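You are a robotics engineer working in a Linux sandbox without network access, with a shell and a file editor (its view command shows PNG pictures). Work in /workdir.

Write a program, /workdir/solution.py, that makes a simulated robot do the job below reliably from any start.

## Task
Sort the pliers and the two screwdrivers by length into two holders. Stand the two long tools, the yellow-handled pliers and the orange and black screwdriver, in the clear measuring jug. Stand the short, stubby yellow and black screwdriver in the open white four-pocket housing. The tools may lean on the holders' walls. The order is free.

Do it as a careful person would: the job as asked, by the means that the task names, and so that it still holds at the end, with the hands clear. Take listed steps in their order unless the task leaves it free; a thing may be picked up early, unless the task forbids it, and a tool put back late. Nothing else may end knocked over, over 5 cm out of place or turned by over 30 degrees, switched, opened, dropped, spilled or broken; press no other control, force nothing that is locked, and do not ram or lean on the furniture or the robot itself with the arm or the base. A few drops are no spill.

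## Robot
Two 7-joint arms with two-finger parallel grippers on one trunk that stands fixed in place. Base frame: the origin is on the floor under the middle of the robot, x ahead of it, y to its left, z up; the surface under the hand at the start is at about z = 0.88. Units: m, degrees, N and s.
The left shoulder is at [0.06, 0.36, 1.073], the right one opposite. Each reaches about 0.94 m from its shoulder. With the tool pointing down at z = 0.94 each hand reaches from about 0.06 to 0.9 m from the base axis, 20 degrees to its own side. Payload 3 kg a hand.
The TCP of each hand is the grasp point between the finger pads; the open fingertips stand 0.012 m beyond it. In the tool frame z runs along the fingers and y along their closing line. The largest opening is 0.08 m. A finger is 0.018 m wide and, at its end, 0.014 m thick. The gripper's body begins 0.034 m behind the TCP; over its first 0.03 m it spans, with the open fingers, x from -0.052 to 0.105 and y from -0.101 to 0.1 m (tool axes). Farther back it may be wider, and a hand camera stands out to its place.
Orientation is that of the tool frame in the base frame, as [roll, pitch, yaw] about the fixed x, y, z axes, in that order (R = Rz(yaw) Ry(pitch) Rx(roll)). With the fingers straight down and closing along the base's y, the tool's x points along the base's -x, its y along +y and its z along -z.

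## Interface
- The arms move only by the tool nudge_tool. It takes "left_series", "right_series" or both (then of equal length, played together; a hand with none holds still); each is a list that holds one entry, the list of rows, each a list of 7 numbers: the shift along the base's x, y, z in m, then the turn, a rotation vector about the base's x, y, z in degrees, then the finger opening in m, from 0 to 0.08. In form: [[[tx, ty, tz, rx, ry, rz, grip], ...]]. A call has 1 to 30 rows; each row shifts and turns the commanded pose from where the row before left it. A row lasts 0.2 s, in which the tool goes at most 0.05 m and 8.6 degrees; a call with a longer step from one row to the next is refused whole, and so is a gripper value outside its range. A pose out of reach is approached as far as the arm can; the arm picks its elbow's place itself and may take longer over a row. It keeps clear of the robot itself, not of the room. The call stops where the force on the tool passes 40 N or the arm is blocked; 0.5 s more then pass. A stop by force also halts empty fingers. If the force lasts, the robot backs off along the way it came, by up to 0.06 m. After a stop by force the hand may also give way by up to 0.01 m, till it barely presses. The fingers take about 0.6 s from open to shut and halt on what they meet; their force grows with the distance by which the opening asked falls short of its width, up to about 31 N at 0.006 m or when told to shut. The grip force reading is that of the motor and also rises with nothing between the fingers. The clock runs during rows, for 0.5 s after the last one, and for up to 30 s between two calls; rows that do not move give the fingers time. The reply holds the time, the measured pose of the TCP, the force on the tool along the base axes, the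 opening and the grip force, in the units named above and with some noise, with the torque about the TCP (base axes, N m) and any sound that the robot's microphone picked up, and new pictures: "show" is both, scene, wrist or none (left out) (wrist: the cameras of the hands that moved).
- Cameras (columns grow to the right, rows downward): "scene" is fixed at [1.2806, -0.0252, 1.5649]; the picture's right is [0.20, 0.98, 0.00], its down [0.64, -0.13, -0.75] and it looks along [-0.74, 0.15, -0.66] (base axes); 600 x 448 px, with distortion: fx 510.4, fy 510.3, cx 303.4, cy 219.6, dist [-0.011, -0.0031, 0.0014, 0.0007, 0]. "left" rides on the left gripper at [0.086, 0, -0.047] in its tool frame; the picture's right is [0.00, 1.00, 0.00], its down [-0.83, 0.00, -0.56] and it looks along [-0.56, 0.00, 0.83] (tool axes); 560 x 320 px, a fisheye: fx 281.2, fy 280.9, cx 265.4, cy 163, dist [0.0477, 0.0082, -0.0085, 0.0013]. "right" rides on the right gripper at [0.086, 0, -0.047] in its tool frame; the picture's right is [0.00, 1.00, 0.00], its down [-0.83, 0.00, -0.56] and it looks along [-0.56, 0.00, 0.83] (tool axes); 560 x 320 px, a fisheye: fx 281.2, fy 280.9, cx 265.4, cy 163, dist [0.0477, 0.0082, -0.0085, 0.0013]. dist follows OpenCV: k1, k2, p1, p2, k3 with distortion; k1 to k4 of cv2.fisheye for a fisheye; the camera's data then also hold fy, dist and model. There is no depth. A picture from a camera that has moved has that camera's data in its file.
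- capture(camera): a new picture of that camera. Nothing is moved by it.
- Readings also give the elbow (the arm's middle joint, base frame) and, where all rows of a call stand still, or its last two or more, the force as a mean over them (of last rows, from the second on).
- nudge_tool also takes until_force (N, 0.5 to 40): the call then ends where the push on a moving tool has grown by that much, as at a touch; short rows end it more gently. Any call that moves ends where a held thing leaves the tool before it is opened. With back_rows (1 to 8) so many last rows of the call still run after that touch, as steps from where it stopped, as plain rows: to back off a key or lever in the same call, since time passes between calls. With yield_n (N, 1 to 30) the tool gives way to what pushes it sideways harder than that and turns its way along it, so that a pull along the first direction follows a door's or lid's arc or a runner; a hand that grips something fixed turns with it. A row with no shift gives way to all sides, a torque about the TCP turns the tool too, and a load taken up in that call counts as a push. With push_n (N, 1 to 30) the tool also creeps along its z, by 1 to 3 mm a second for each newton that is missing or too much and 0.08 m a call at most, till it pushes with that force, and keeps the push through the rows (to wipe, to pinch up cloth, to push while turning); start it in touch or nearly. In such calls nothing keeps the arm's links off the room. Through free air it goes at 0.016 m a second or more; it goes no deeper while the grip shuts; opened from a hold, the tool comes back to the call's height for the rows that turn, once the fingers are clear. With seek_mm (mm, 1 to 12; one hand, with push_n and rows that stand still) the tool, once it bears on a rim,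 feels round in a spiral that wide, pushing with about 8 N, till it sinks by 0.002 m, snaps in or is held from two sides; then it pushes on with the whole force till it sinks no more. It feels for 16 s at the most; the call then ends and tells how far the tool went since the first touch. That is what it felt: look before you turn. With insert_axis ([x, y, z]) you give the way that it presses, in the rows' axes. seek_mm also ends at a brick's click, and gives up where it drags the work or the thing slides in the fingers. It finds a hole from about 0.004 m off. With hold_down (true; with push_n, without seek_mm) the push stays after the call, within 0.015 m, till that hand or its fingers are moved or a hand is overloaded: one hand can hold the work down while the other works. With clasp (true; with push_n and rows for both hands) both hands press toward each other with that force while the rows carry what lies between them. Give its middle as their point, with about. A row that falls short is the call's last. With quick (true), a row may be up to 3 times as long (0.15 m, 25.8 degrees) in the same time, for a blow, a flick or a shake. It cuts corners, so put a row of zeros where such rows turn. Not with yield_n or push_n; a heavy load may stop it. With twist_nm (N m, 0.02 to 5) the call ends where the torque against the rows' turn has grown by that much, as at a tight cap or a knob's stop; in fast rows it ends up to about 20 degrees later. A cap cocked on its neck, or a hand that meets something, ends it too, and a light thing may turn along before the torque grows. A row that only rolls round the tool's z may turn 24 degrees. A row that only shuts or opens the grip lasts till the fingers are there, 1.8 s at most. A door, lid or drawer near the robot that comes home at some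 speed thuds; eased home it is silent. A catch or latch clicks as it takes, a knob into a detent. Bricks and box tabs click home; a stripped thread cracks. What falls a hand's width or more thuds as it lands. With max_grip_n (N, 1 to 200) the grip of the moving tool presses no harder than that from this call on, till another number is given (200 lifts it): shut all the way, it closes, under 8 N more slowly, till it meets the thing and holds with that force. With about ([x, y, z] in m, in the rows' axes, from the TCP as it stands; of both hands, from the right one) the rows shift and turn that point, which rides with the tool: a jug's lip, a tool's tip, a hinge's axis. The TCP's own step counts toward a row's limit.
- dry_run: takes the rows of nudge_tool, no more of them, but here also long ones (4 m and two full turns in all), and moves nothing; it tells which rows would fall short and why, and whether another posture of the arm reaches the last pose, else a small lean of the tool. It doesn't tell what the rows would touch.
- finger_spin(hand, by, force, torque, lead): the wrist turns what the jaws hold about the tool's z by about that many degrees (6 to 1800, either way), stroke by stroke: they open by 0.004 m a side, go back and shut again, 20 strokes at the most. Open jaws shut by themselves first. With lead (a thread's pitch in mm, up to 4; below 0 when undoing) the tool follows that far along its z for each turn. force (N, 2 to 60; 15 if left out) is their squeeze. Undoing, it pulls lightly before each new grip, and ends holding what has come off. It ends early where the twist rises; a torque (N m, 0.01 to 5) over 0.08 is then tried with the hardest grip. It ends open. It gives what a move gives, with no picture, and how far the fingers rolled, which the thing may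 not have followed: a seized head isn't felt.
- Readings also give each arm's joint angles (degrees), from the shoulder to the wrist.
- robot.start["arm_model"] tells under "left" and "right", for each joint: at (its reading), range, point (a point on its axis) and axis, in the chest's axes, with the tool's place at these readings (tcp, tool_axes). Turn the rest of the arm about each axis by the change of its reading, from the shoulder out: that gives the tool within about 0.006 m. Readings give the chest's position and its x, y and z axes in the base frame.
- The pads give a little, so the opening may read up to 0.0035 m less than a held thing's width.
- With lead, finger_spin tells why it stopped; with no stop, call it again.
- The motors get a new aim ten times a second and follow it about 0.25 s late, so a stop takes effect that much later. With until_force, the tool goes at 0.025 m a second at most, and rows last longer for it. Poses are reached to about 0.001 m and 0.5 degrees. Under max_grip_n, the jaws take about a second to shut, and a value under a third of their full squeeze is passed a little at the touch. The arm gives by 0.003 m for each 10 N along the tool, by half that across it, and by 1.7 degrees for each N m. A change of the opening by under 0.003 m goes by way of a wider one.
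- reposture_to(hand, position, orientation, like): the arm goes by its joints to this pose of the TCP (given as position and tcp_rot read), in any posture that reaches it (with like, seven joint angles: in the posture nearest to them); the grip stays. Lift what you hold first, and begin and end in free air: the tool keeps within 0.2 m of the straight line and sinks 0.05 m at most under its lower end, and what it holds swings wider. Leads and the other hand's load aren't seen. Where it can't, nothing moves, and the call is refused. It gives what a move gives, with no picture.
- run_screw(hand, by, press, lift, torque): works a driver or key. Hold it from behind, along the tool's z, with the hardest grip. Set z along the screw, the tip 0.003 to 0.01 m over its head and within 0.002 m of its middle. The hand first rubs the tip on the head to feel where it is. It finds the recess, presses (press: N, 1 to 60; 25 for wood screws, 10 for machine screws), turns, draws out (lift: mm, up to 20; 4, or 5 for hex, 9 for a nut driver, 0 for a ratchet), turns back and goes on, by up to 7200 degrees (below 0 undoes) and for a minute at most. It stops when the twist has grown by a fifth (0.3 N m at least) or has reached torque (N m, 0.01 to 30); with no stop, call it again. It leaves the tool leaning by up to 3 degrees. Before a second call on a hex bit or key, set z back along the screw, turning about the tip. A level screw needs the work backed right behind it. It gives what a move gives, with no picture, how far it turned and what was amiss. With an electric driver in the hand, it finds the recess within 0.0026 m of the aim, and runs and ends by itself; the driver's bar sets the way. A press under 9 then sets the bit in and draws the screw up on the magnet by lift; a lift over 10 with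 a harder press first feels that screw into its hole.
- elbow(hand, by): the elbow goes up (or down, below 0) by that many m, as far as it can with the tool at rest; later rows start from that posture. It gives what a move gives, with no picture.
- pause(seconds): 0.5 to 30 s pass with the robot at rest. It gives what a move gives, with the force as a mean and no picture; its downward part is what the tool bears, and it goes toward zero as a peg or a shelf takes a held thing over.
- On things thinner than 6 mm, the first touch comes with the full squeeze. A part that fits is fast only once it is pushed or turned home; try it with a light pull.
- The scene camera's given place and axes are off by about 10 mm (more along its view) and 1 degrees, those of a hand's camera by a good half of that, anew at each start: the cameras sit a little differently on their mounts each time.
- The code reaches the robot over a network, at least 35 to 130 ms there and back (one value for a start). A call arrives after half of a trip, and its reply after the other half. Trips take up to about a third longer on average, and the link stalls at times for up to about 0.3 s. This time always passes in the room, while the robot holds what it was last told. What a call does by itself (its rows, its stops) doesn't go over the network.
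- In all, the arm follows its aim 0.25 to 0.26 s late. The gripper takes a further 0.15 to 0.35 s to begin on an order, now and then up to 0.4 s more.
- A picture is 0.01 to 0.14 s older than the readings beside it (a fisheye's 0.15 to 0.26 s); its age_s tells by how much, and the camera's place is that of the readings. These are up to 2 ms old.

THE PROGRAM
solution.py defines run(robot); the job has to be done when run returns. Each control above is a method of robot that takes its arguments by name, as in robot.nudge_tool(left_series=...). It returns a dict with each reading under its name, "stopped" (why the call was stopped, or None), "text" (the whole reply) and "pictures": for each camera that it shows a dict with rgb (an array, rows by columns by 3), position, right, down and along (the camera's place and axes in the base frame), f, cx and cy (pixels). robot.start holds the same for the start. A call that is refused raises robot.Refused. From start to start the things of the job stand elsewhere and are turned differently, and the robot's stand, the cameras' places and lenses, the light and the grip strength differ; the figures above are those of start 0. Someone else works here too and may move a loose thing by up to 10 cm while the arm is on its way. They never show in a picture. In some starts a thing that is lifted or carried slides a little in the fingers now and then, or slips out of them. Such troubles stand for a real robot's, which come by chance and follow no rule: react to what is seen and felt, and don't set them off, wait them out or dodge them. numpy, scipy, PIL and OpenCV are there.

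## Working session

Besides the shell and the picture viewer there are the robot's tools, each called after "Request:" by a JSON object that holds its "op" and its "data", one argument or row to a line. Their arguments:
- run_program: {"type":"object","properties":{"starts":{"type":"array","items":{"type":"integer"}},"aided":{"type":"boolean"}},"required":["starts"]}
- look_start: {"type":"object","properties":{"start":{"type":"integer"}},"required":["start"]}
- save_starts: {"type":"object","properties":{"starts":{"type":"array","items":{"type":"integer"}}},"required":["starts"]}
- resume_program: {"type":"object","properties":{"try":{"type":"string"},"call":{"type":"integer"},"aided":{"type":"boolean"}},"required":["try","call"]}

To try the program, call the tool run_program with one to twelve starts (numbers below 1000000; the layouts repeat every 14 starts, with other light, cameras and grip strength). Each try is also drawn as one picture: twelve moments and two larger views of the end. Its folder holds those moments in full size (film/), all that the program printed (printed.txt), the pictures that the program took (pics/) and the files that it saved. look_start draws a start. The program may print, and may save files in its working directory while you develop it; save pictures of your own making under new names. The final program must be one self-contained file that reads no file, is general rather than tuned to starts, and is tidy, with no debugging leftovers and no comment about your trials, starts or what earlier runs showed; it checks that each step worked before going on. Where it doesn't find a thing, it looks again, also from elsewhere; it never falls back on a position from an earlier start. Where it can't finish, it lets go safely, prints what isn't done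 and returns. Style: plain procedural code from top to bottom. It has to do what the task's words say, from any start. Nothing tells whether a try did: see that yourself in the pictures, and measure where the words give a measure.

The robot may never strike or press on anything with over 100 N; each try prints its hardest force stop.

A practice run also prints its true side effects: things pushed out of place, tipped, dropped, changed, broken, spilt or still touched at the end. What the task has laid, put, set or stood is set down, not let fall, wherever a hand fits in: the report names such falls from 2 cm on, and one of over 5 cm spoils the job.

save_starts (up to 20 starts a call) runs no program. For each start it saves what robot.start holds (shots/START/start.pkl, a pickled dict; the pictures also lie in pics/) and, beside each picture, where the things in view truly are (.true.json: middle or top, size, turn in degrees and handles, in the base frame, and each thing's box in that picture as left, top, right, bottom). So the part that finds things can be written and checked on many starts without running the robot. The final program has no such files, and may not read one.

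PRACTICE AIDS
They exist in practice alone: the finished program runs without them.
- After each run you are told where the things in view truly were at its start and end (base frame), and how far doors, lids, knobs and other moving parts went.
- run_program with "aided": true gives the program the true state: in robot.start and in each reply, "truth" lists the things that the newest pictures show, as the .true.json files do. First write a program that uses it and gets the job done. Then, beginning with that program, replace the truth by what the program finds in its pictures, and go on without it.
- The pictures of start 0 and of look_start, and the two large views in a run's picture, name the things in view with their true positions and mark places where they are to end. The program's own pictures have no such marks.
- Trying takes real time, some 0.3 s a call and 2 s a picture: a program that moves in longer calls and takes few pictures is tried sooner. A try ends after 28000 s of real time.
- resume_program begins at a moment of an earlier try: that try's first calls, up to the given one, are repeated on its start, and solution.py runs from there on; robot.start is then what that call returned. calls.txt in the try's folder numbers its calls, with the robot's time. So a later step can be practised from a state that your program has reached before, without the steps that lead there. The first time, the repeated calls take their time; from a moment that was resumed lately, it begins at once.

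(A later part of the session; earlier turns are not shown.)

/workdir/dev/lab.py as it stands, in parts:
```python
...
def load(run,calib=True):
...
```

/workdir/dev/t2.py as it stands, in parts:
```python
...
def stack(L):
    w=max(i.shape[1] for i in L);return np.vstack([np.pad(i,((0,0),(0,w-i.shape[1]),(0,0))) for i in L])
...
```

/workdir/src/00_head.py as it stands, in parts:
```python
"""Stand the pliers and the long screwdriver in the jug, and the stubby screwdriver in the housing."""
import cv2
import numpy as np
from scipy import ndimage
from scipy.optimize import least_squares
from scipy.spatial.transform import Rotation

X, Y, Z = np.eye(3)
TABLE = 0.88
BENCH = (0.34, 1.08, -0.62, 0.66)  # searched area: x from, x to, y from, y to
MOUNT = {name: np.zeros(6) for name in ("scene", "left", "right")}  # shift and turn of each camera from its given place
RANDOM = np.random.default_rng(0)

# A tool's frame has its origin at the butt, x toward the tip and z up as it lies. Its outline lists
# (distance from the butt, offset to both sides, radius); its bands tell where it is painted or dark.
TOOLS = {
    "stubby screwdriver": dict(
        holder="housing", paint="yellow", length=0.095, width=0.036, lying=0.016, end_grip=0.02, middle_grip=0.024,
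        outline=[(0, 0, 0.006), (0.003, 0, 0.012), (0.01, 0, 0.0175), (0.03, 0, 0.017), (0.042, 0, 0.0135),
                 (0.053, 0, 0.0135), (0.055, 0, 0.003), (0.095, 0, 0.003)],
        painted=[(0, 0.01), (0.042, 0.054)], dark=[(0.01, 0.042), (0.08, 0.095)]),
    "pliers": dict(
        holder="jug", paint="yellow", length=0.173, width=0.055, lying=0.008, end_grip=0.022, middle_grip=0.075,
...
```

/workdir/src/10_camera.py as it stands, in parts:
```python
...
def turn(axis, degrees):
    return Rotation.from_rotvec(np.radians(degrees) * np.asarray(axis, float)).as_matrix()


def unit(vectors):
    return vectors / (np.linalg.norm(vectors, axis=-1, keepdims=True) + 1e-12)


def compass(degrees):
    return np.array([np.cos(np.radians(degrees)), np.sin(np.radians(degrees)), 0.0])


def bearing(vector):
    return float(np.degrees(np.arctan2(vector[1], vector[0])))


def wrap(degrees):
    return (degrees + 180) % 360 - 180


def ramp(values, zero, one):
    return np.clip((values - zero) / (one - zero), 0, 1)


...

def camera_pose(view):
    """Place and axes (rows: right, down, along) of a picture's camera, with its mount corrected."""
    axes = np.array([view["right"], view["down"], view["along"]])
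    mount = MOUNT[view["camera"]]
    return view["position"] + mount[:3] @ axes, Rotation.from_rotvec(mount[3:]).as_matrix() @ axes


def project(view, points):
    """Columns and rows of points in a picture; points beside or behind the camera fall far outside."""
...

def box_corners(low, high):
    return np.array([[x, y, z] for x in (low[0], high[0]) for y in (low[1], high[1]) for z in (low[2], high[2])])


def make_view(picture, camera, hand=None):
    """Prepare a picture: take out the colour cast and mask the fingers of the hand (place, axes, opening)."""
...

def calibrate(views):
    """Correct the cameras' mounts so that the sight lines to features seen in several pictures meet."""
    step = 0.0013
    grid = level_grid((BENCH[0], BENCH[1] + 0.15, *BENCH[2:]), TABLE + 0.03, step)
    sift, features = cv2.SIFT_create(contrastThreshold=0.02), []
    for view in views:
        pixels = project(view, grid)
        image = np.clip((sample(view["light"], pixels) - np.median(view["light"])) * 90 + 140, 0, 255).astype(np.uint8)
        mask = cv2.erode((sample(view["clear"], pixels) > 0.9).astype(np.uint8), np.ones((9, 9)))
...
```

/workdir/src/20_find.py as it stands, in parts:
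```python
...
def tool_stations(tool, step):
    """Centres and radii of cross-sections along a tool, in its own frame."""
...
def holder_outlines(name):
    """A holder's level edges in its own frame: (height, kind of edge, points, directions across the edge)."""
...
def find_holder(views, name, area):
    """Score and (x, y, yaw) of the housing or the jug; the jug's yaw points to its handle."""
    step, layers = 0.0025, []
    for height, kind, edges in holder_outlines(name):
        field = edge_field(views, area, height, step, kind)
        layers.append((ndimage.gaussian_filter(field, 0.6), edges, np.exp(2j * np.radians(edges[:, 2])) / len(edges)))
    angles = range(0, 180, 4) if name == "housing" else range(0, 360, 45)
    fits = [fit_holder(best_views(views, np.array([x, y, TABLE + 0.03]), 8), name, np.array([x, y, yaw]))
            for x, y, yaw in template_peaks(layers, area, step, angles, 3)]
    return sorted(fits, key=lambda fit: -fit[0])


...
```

View /workdir/dev/m0.png

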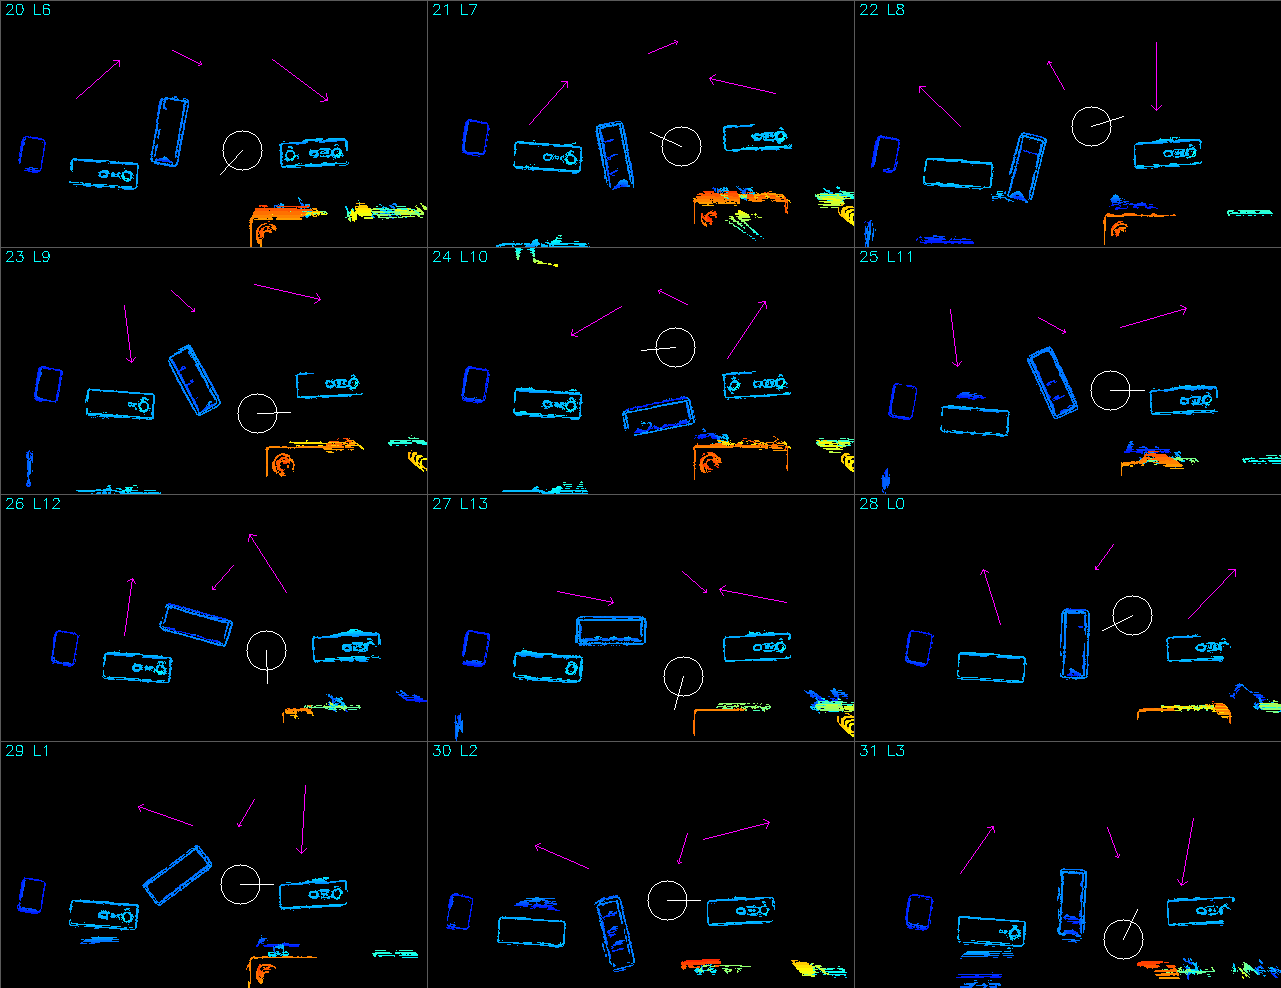

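```bash
cd /workdir
python3 - <<'E'
s=open('src/10_camera.py').read()
a=s.index('def box_corners'); b=s.index('def calibrate')
s=s[:a]+'''def make_view(picture, camera, hands):
    """Prepare a picture: take out the colour cast, map its colours and mask the hands, each (pose, opening)."""
    view = dict(picture, camera=camera)
    view["position"], view["dist"] = np.array(picture["position"]), np.array(picture["dist"])
    rgb = picture["rgb"].astype(np.float32) + 4
    cast = np.median((rgb / rgb.mean(axis=2, keepdims=True)).reshape(-1, 3), axis=0).astype(np.float32)
    rgb /= cast
    view["light"] = np.log(rgb.mean(axis=2))
    red, green, blue = np.moveaxis(rgb, 2, 0)
    view["yellow"] = ramp(1 - blue / green, 0.15, 0.42) * ramp(red / green, 0.9, 1.02) * ramp(red / green, 1.5, 1.35)
    view["orange"] = ramp(1 - green / red, 0.12, 0.33) * ramp(blue / green, 0.98, 0.86)
    view["dark"] = ramp(np.median(view["light"]) - view["light"], 0.05, 0.7) * ramp(blue / red, 0.5, 0.75)
    view["clear"] = np.zeros(rgb.shape[:2], np.float32)
    view["clear"][2:-2, 2:-2] = 1
    signs = np.array(list(product((-1, 1), repeat=3)))
    for (place, axes), opening in hands:
        for part in hand_parts(opening):
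            corners = place + (part[:3] + signs * (part[3:6] + part[6] + 0.002)) @ axes.T
            if (unit(corners - view["position"]) @ view["along"]).min() > 0.3:
                cv2.fillConvexPoly(view["clear"], cv2.convexHull(np.column_stack(project(view, corners)).astype(np.int32)), 0)
    return view


'''+s[b:]
s=s.replace('''def bearing(vector):
    return float(np.degrees(np.arctan2(vector[1], vector[0])))
''','''def bearing(vectors):
    return np.degrees(np.arctan2(vectors[..., 1], vectors[..., 0]))
''')
s=s.replace('''def camera_pose(view):''','''def compose(pose, local):
    """A pose (place, axes) given within another one, in the outer frame."""
    return pose[0] + pose[1] @ local[0], pose[1] @ local[1]


def inverse(pose):
    return -pose[1].T @ pose[0], pose[1].T


def shifted(pose, shift):
    return pose[0] + shift, pose[1]


def apart(pose, other):
    """Distance and angle between two poses."""
    return np.linalg.norm(pose[0] - other[0]), np.degrees(Rotation.from_matrix(pose[1] @ other[1].T).magnitude())


def hand_parts(opening):
    """The hand in its tool frame as rounded boxes (middle, half sizes, radius); the first two are the pads."""
    pads = [(0, side * (opening / 2 + 0.007), -0.002, 0.009, 0.007, 0.014, 0) for side in (1, -1)]
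    knuckles = [(0, side * (opening / 2 + 0.016), -0.029, 0.0105, 0.012, 0.012, 0) for side in (1, -1)]
    body = [(0, 0, -0.05, 0.018, 0.097, 0.012, 0.004), (0, 0, -0.076, 0.021, 0.091, 0.016, 0.01),
            (-0.041, 0, -0.07, 0.011, 0.016, 0.023, 0), (0, 0, -0.18, 0, 0, 0.07, 0.048)]
    camera = [(0.0925, 0, -0.07, 0, 0.008, 0, 0.021), (0.055, 0, -0.09, 0.03, 0.015, 0.01, 0)]
    return np.array(pads + knuckles + body + camera)


def camera_pose(view):''')
open('src/10_camera.py','w').write(s)

s=open('src/00_head.py').read()
s=s.replace('import cv2\n','from itertools import product\n\nimport cv2\n')
a=s.index('X, Y, Z =');b=s.index("# A tool's frame")
s=s[:a]+'''X, Y, Z = np.eye(3)
TABLE = 0.88
FLOOR = TABLE + 0.004  # inside both holders
RIMS = {"housing": TABLE + 0.05, "jug": TABLE + 0.145}
OVERHEAD = TABLE + 0.24  # above all that stands on the bench
BENCH = (0.34, 1.08, -0.62, 0.66)  # searched area: x from, x to, y from, y to
SIDES = {"left": 1, "right": -1}
DOWNWARD = np.diag([1.0, -1.0, -1.0])
RANDOM = np.random.default_rng(0)

# Where the left hand takes its pictures of the bench, mirrored for the right: x, y, z, turn from rest, pitch.
VIEWPOINTS = [(0.56, 0.1, 1.2, 0, 0), (0.68, 0.02, 1.18, 50, 5), (0.76, 0.2, 1.18, 0, -5),
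              (0.68, 0.22, 1.18, -85, 15), (0.64, 0.38, 1.2, 80, 25), (0.45, 0.42, 1.22, 0, 0)]

'''+s[b:]+'''
STATE = {}  # the latest readings
ORDERED = {"left": 0.08, "right": 0.08}  # the opening that each hand was last told
HELD = {}  # for a hand that holds a tool: its name and its pose in the hand
WORLD = {}  # what has been found: each tool's pose, each holder's (x, y, yaw), the clutter and the known bench
MOUNT = {name: np.zeros(6) for name in ("scene", "left", "right")}  # shift and turn of each camera from its given place
'''
open('src/00_head.py','w').write(s)

s=open('src/20_find.py').read()
s=s.replace("    return sorted(fits, key=lambda fit: -fit[0])\n","    return max(fits, key=lambda fit: fit[0])\n")
open('src/20_find.py','w').write(s)
E
cat > src/30_motion.py <<'E'


# ---------------------------------------------------------------- moving the arms

def attitude(heading, roll=0, pitch=0):
    """Axes of a hand whose camera side faces the heading; pitch tilts the fingers from straight down to that side."""
    return Rotation.from_euler("ZXY", [heading, roll, -pitch], degrees=True).as_matrix() @ DOWNWARD


def hand_pose(hand):
    return np.array(STATE[hand + "_position"]), Rotation.from_euler("xyz", STATE[hand + "_tcp_rot"], degrees=True).as_matrix()


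def other_hand(hand):
    return "right" if hand == "left" else "left"


def shoulder(hand):
    return np.array([0.06, 0.36 * SIDES[hand], 1.073])


def rest_pose(hand):
    return np.array([0.45, 0.42 * SIDES[hand], 1.22]), attitude(180)


def wrist_place(hand, pose):
    along = pose[1][..., 2]
    flange = pose[0] - 0.207 * along
    back = shoulder(hand) - flange
    return flange + 0.088 * unit(back - along * (back * along).sum(axis=-1, keepdims=True))


def hand_angles(hand, pose, last_joint=-45):
    """Heading, roll and pitch, the heading in the turn that goes with about this angle of the last joint."""
    heading, roll, pitch = Rotation.from_matrix(pose[1] @ DOWNWARD).as_euler("ZXY", degrees=True).T
    expected = bearing(pose[0] - shoulder(hand)) + 180 + SIDES[hand] * last_joint
    return expected + wrap(heading - expected), roll, -pitch


def poses_along(hand, path, step, swing):
    """Poses from the present one through those of a path, at most a step and a swing apart."""
    poses = [hand_pose(hand)]
    last = np.array([*poses[0][0], *hand_angles(hand, poses[0], STATE[hand + "_joint angles"][6])])
    for pose in path:
        goal = np.array([*pose[0], *hand_angles(hand, pose)])
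        if abs(wrap(goal[3] - last[3])) < 12:
            goal[3] = last[3] + wrap(goal[3] - last[3])
        count = int(max(np.linalg.norm(goal[:3] - last[:3]) / step, np.linalg.norm(goal[3:] - last[3:]) / swing)) + 1
        poses += [(values[:3], attitude(*values[3:])) for values in np.linspace(last, goal, count + 1)[1:]]
        last = goal
    return poses


def series(hand, poses):
    rows = [[*(b[0] - a[0]).tolist(), *Rotation.from_matrix(b[1] @ a[1].T).as_rotvec(degrees=True).tolist(), ORDERED[hand]]
            for a, b in zip(poses, poses[1:])]
    return {hand + "_series": [rows]}


def in_reach(robot, hand, path):
    try:
        return "every row is in reach" in robot.dry_run(**series(hand, poses_along(hand, path, 1.0, 35)))["text"]
    except robot.Refused:
        return False


def still_holding(hand):
    """Whether a hand holds its tool; one that has slipped out is forgotten."""
    if hand in HELD and STATE[hand + "_grip_width"] < 0.5 * TOOLS[HELD[hand][0]]["width"]:
        print(f"The {HELD.pop(hand)[0]} slipped out of the {hand} hand.")
    return hand in HELD


def move(robot, hand, path, step=0.04, **options):
    """Take a hand through the poses of a path; tells whether it arrived with all that it held."""
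    loaded = hand in HELD
    poses = poses_along(hand, path, step, min(7, 240 * step))
    poses.append(poses[-1])
    for first in range(0, len(poses) - 1, 20):
        part = poses[first:first + 21]
        try:
            STATE.update(robot.nudge_tool(**series(hand, part), **options))
        except robot.Refused:
            return False
        distance, angle = apart(hand_pose(hand), part[-1])
        if still_holding(hand) != loaded or STATE["stopped"] or distance > 0.012 or angle > 4:
            return False
    return True


def move_gently(robot, hand, pose, force):
    """Go to a pose precisely and slowly, stopping at a touch."""
    for _ in range(2):
        distance, angle = apart(hand_pose(hand), pose)
        if (distance > 0.0008 or angle > 0.6) and not move(robot, hand, [pose], 0.01, until_force=force):
            return False
    return True


def set_fingers(robot, hand, opening):
    ORDERED[hand] = float(np.clip(opening, 0, 0.08))
    STATE.update(robot.nudge_tool(**series(hand, [hand_pose(hand)] * 5)))


def tool_spheres(name, pose):
    centres, radii = tool_stations(TOOLS[name], 0.006)
    return np.column_stack([pose[0] + centres @ pose[1].T, radii])


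def part_bottoms(pose, opening):
    parts, up = hand_parts(opening), pose[1][2]
    return pose[0][2] + parts[:, :3] @ up - parts[:, 3:6] @ np.abs(up) - parts[:, 6]


def raised(pose, height, load=None):
    """The pose, lifted if need be so that the hand and its load (name, pose in the hand) are above a height."""
    lowest = part_bottoms(pose, 0.08).min()
    if load:
        spheres = tool_spheres(load[0], compose(pose, load[1]))
        lowest = min(lowest, (spheres[:, 2] - spheres[:, 3]).min())
    return shifted(pose, max(0, height - lowest) * Z)


def routes(hand, goal, height, load=None):
    """Paths to a goal that cross the bench above a height: straight, or with the turn made where the arm is at ease."""
    start, end = raised(hand_pose(hand), height, load), raised(goal, height, load)
    yield [start, end, goal]
    for radius in (0.58, 0.48):
        turning = []
        for pose in (start, end):
            heading = hand_angles(hand, pose)[0]
            pitch = hand_angles(hand, start)[2] if load else 0
            place = shoulder(hand) * (1, 1, 0) + radius * compass(bearing(pose[0] - shoulder(hand))) + TABLE * Z
            turning.append(raised((place, attitude(heading, 0, pitch)), height, load))
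        yield [start, *turning, end, goal]


def find_route(robot, hand, goal, onward=(), height=OVERHEAD, load=None):
    """A path to the goal that the arm can follow, and go on from through the onward poses; None if there is none."""
    return next((path for path in routes(hand, goal, height, load) if in_reach(robot, hand, [*path, *onward])), None)


def park(robot, hand):
    """Take an empty hand up and aside, and its arm into the usual posture."""
    goal, usual = rest_pose(hand), robot.start[hand + "_joint angles"]
    if apart(hand_pose(hand), goal)[0] > 0.01 or apart(hand_pose(hand), goal)[1] > 3:
        move(robot, hand, find_route(robot, hand, goal) or [raised(hand_pose(hand), OVERHEAD)])
    ORDERED[hand] = 0.08
    twisted = np.abs(np.subtract(STATE[hand + "_joint angles"], usual)[[2, 4]]).max() > 35
    if (twisted or apart(hand_pose(hand), goal)[0] > 0.02) and hand_pose(hand)[0][2] > OVERHEAD:
        try:
            STATE.update(robot.reposture_to(hand=hand, position=goal[0].tolist(), orientation=[180, 0, 180], like=list(usual)))
        except robot.Refused:
            print(f"The {hand} arm could not take its usual posture.")
E
cat > src/40_plan.py <<'E'


# ---------------------------------------------------------------- planning

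def holder_spheres(name):
    """A holder's upper edges, and the jug's wall and handle, as spheres (x, y, z, radius)."""
    x, y, yaw = WORLD[name]
    spheres = [(u, v, height, 0.0015) for height, _, edges in holder_outlines(name) for u, v, _ in edges[::2]]
    if name == "jug":
        spheres += [(*(0.0375 + 0.021 * share) * compass(angle)[:2], FLOOR + 0.14 * share, 0.0015)
                    for share in np.linspace(0.1, 0.9, 9) for angle in range(0, 360, 12)]
        spheres += [(radius, 0, RIMS[name] - 0.014, 0.014) for radius in (0.075, 0.085, 0.095)]
    spheres = np.array(spheres)
    spheres[:, :3] = spheres[:, :3] @ turn(Z, yaw).T + (x, y, 0)
    return spheres


def obstacles(handled):
    """All that is known to be on the bench besides the handled tool, as spheres."""
    return np.vstack([WORLD["clutter"], *(holder_spheres(name) for name in RIMS if name in WORLD),
                      *(tool_spheres(name, WORLD[name]) for name in TOOLS if name in WORLD and name != handled)])


def sphere_gap(spheres, others):
    return (cdist(spheres[:, :3], others[:, :3]) - spheres[:, 3:] - others[:, 3]).min()


def hand_gap(hand, poses, opening, spheres):
    """Least distance from the hand and wrist at these poses to the spheres and, the pads apart, to the bench."""
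    parts, gap = hand_parts(opening).astype(np.float32), 0.03
    for pose in poses:
        bottoms, wrist = part_bottoms(pose, opening), wrist_place(hand, pose)
        local = ((spheres[:, :3] - pose[0]) @ pose[1]).astype(np.float32)
        near = (np.abs(local - (0.03, 0, -0.13)) < (0.13, 0.15, 0.19)).all(axis=1) & (spheres[:, 2] > bottoms.min() - 0.05)
        beyond = np.abs(local[near, None] - parts[:, :3]) - parts[:, 3:6]
        distances = np.linalg.norm(np.maximum(beyond, 0), axis=2) + np.minimum(beyond.max(axis=2), 0)
        gap = min(gap, (distances - parts[:, 6] - spheres[near, 3:]).min(initial=1), bottoms[2:].min() - TABLE + 0.005,
                  sphere_gap(np.array([[*wrist, 0.065]]), spheres), wrist[2] - 0.06 - TABLE)
    return gap


def gap_cost(gap, least=0.003, ample=0.018):
    return np.inf if gap < least else 4 * ramp(gap, ample, least) ** 2


def reach_cost(hand, pose):
    """How near the arm comes to its limits at one pose or many: stretched, folded, twisted or tilted."""
    stretch = np.linalg.norm(wrist_place(hand, pose) - shoulder(hand), axis=-1)
    middle = bearing(pose[0] - shoulder(hand)) + 180 - 45 * SIDES[hand]
    twist = np.abs(wrap(hand_angles(hand, pose)[0] - middle))
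    tilt = np.degrees(np.arccos(np.clip(-pose[1][..., 2, 2], -1, 1)))
    cost = 3 * ramp(stretch, 0.63, 0.715) ** 2 + 3 * ramp(stretch, 0.38, 0.28) + 3 * ramp(twist, 135, 175) + 2 * ramp(tilt, 48, 72)
    return np.where((stretch > 0.715) | (stretch < 0.28) | (twist > 175) | (tilt > 72), np.inf, cost)


def grasp_opening(name, grip):
    return min(0.08, TOOLS[name]["width"] + 0.024 + abs(np.sin(np.radians(grip[1]))) * 0.04)


def grasp_pose(name, lying, grip):
    """The hand's pose at a tool for a grip: (distance from the butt, heading, roll, pitch) in the tool's frame."""
    pose = compose(lying, (grip[0] * X, attitude(*grip[1:])))
    return shifted(pose, max(0, TABLE + 0.002 - part_bottoms(pose, grasp_opening(name, grip))[:2].min()) * Z)


def seated(name, lying, pose):
    """A tool's pose in the hand once the fingers have shut on it and drawn it into line."""
    butt, frame = compose(inverse(pose), lying)
    axis, across = unit(frame[:, 0] * (1, 0, 1)), Y * np.sign(frame[1, 1])
    return butt * (1, 0, 1), np.column_stack([axis, across, np.cross(axis, across)])


def tipping_path(name, lying, pose):
    """Poses that raise a tool's butt while its tip stays low, so that its weight cannot turn it in the fingers."""
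    held, axis = seated(name, lying, pose), lying[1][:, 0]
    tip = lying[0] + TOOLS[name]["length"] * axis
    path = []
    for angle in np.linspace(0, max(0, 58 - np.degrees(np.arcsin(-axis[2]))), 5)[1:]:
        tipped = pose[0], turn(unit(np.cross(Z, axis)), angle) @ pose[1]
        butt, frame = compose(tipped, held)
        path.append(shifted(tipped, (tip[2] + 0.003 - butt[2] - TOOLS[name]["length"] * frame[2, 0]) * Z))
    return path


def grasp_cost(name, lying, hand, grip, spheres, tipping):
    """Cost of coming down on a tool with a grip, and of tipping it up afterwards if that is wanted."""
    pose = grasp_pose(name, lying, grip)
    cost = max(reach_cost(hand, pose), reach_cost(hand, shifted(pose, 0.1 * Z)))
    if np.isfinite(cost):
        poses = [shifted(pose, height * Z) for height in (0, 0.02, 0.045, 0.07, 0.1, 0.13, 0.17)]
        poses += tipping_path(name, lying, pose) if tipping else []
        cost += gap_cost(hand_gap(hand, poses, grasp_opening(name, grip), spheres))
    return cost


def grasp_route(robot, name, lying, hand, grip, tipping):
    pose = grasp_pose(name, lying, grip)
    return find_route(robot, hand, shifted(pose, 0.09 * Z), [pose, *(tipping_path(name, lying, pose) if tipping else [])])


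def stances(name, holder, count):
    """Random ways to stand a tool tip down in a holder, close to how it will come to rest: butts, frames and costs."""
    x, y, yaw = WORLD[holder]
    spin = RANDOM.uniform(0, 360, count)
    if holder == "housing":
        corner = RANDOM.choice((-1, 1), (count, 3)) * (1, 1, 0)
        toward, lean = unit(corner) @ turn(Z, yaw).T, np.full(count, 9.0)
        tips = (corner * (0.0795, 0.0165, 0)) @ turn(Z, yaw).T - toward * 0.046 * np.tan(np.radians(lean))[:, None]
        costs = np.zeros(count)
    else:
        toward, lean = compass(RANDOM.uniform(0, 360, count)), RANDOM.uniform(4, 24, count)
        back, aside = RANDOM.uniform(-0.005, 0.025, count), RANDOM.uniform(-0.026, 0.026, count)
        tips = aside[:, None] * np.cross(Z, toward) - back[:, None] * toward
        resting = np.degrees(np.arctan2(back + np.sqrt(0.043 ** 2 - aside ** 2), RIMS[holder] - FLOOR))
        costs = np.where((np.hypot(back, aside) > 0.028) | (lean > resting - 2), np.inf, (resting - lean) / 8 + np.abs(aside) / 0.03)
        if name == "pliers":
            costs += 2 * np.abs(np.sin(np.radians(spin - bearing(toward))))
    frames = (Rotation.from_rotvec(np.cross(Z, toward) * lean[:, None], degrees=True)
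              * Rotation.from_rotvec(spin[:, None] * Z, degrees=True)).as_matrix() @ turn(Y, 90)
    return tips + (x, y, FLOOR) - TOOLS[name]["length"] * frames[:, :, 0], frames, costs


def entry_height(name):
    """Height that a tool's tip has to clear at its holder: the rim, and the tools that stand in it already."""
    holder = TOOLS[name]["holder"]
    tops = [tool_spheres(other, WORLD[other])[:, 2].max() + 0.008
            for other in TOOLS if other != name and TOOLS[other]["holder"] == holder and is_standing(other)]
    return max([RIMS[holder], *tops]) + 0.015


def release_opening(name):
    return TOOLS[name]["width"] + 0.012


def insertion(name, stance, held):
    """The hand's poses with the tool over its holder and with it standing as the stance says."""
    pose = compose(stance, inverse(held))
    return shifted(pose, stance[1][:, 0] * (entry_height(name) - FLOOR) / stance[1][2, 0]), pose


def placements(name, hand, held):
    """Stances that a hand can give a tool held like this without touching anything, as (cost, stance), best first."""
    holder, spheres = TOOLS[name]["holder"], obstacles(name)
    butts, frames, costs = stances(name, holder, 400 if holder == "housing" else 12000)
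    axes = frames @ held[1].T
    places, rise = butts - axes @ held[0], frames[:, :, 0] * (entry_height(name) - FLOOR) / frames[:, 2:, 0]
    costs += np.maximum(reach_cost(hand, (places, axes)), reach_cost(hand, (places + rise, axes)))
    inside = spheres[np.linalg.norm(spheres[:, :2] - WORLD[holder][:2], axis=1) < 0.12]
    found, checked = [], 0
    for index in np.argsort(costs):
        if not np.isfinite(costs[index]) or checked == 150:
            break
        stance, cost = (butts[index], frames[index]), costs[index]
        if holder == "jug":
            cost += gap_cost(min(sphere_gap(tool_spheres(name, shifted(stance, share * rise[index])), inside)
                                 for share in (0, 0.15, 0.4)), 0.002, 0.008)
        if np.isfinite(cost):
            checked += 1
            poses = [(places[index] + share * rise[index], axes[index]) for share in (0, 0.2, 0.45)]
            cost += gap_cost(hand_gap(hand, poses, release_opening(name), spheres), 0.002, 0.014)
        if np.isfinite(cost):
            found.append((cost, stance))
    return sorted(found, key=lambda entry: entry[0])


def carrying_route(robot, hand, goal, onward, load):
    """Like find_route, with a load that has to pass clear of what stands on the bench."""
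    spheres = obstacles(load[0])
    for height in (RIMS["jug"] + 0.015, RIMS["jug"] + 0.05, OVERHEAD):
        for path in routes(hand, goal, height, load):
            crossing = [pose for pose in poses_along(hand, path[:-1], 0.03, 12) if raised(pose, height - 0.01, load)[0][2] == pose[0][2]]
            if hand_gap(hand, crossing, 0.06, spheres) < 0.01 or min(
                    sphere_gap(tool_spheres(load[0], compose(pose, load[1])), spheres) for pose in crossing) < 0.01:
                break
            if in_reach(robot, hand, [*path, *onward]):
                return path
        else:
            return None
    return None


def choose_placement(robot, name, hand, held, options):
    """The best of the placements that the arm can reach from where it is, as (stance, path to its entry), or None."""
    tried = []
    for _, stance in options:
        entry, pose = insertion(name, stance, held)
        if len(tried) < 6 and all(apart(pose, other)[1] > 12 for other in tried):
            tried.append(pose)
            path = carrying_route(robot, hand, entry, [pose], (name, held))
            if path:
                return stance, path
    return None


def standing_ways(name):
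    """Hands and end grips with which a tool could be stood in its holder: (cost, hand, grip, pose in hand, placements)."""
    ways, level = [], (Z * (TABLE + TOOLS[name]["lying"]), np.eye(3))
    for hand, pitch in product(SIDES, (45, 36, 26)):
        grip = TOOLS[name]["end_grip"], 0, 0, pitch
        held = seated(name, level, grasp_pose(name, level, grip))
        options = placements(name, hand, held)
        if options:
            ways.append((options[0][0] + (45 - pitch) / 40, hand, grip, held, options))
    return ways


def choose_way(robot, name, lying, ways, worst):
    """Hand and grip of the best way that takes a tool from where it lies into its holder, or None."""
    spheres = obstacles(name)
    costs = [cost + grasp_cost(name, lying, hand, grip, spheres, True) for cost, hand, grip, _, _ in ways]
    for index in np.argsort(costs):
        _, hand, grip, held, options = ways[index]
        if costs[index] < worst and grasp_route(robot, name, lying, hand, grip, True):
            if choose_placement(robot, name, hand, held, options):
                return hand, grip
            options.clear()
    return None


def free_spots(name, count):
    """Random poses in which a tool would lie on the bench well clear of everything else."""
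    tool, spheres, (low, high) = TOOLS[name], obstacles(name) * (1, 1, 0, 1), WORLD["bench"]
    spots = []
    for middle, yaw in zip(RANDOM.uniform(low, high, (count, 2)), RANDOM.uniform(0, 360, count)):
        spot = np.append(middle, TABLE + tool["lying"]) - tool["length"] / 2 * compass(yaw), turn(Z, yaw)
        outline = tool_spheres(name, spot) * (1, 1, 0, 1)
        if (outline[:, :2] > low).all() and (outline[:, :2] < high).all() and sphere_gap(outline, spheres) > 0.025:
            spots.append(spot)
    return spots


def choose_relay(robot, name, ways):
    """Hand, middle grip and spot for moving a tool to where one of the ways can take it; None if there is none."""
    tool, spheres, lying = TOOLS[name], obstacles(name), WORLD[name]
    carriers = []
    for hand, shift, side, skew, roll, pitch in product(SIDES, (0, -0.2, 0.2), (0, 180), (0, -25, 25), (0, -10, 10), (0, -25, 25)):
        grip = tool["middle_grip"] * (1 + shift), side + skew, roll, pitch
        oddness = 2 * abs(shift) + abs(skew) / 12 + abs(roll) / 6 + abs(pitch) / 30
        if oddness < 4:
            carriers.append((oddness + grasp_cost(name, lying, hand, grip, spheres, False), hand, grip))
    spots = []
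    for spot in free_spots(name, 1200):
        ease = [cost + reach_cost(hand, grasp_pose(name, spot, grip)) if options else np.inf for cost, hand, grip, _, options in ways]
        cost, hand, grip, _, _ = ways[int(np.argmin(ease))]
        if np.isfinite(min(ease)):
            cost += grasp_cost(name, spot, hand, grip, spheres, True) + 2 * ramp(spot[0][0], WORLD["bench"][0][0] + 0.08, WORLD["bench"][0][0])
            spots.append((cost + 2 * apart(spot, lying)[0] + apart(spot, lying)[1] / 200, spot))
    spots = sorted(spots, key=lambda entry: entry[0])[:80]
    for cost, hand, grip in sorted(carriers)[:8]:
        if np.isfinite(cost) and grasp_route(robot, name, lying, hand, grip, False):
            costs = [cost + grasp_cost(name, spot, hand, grip, spheres, False) for cost, spot in spots]
            for index in np.argsort(costs)[:5]:
                spot = spots[index][1]
                if (np.isfinite(costs[index]) and grasp_route(robot, name, spot, hand, grip, False)
                        and choose_way(robot, name, spot, ways, np.inf)):
                    return hand, grip, spot
    return None
E
python3 - <<'E'
s=open('/workdir/src/10_camera.py').read()
s=s.replace('''    return np.array([np.cos(np.radians(degrees)), np.sin(np.radians(degrees)), 0.0])''','''    return np.stack([np.cos(np.radians(degrees)), np.sin(np.radians(degrees)), np.zeros_like(degrees)], axis=-1)''')
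open('/workdir/src/10_camera.py','w').write(s)
s=open('/workdir/src/00_head.py').read()
s=s.replace("from scipy.spatial.transform","from scipy.spatial.distance import cdist\nfrom scipy.spatial.transform")
open('/workdir/src/00_head.py','w').write(s)
E
```

```text
(no output)
```

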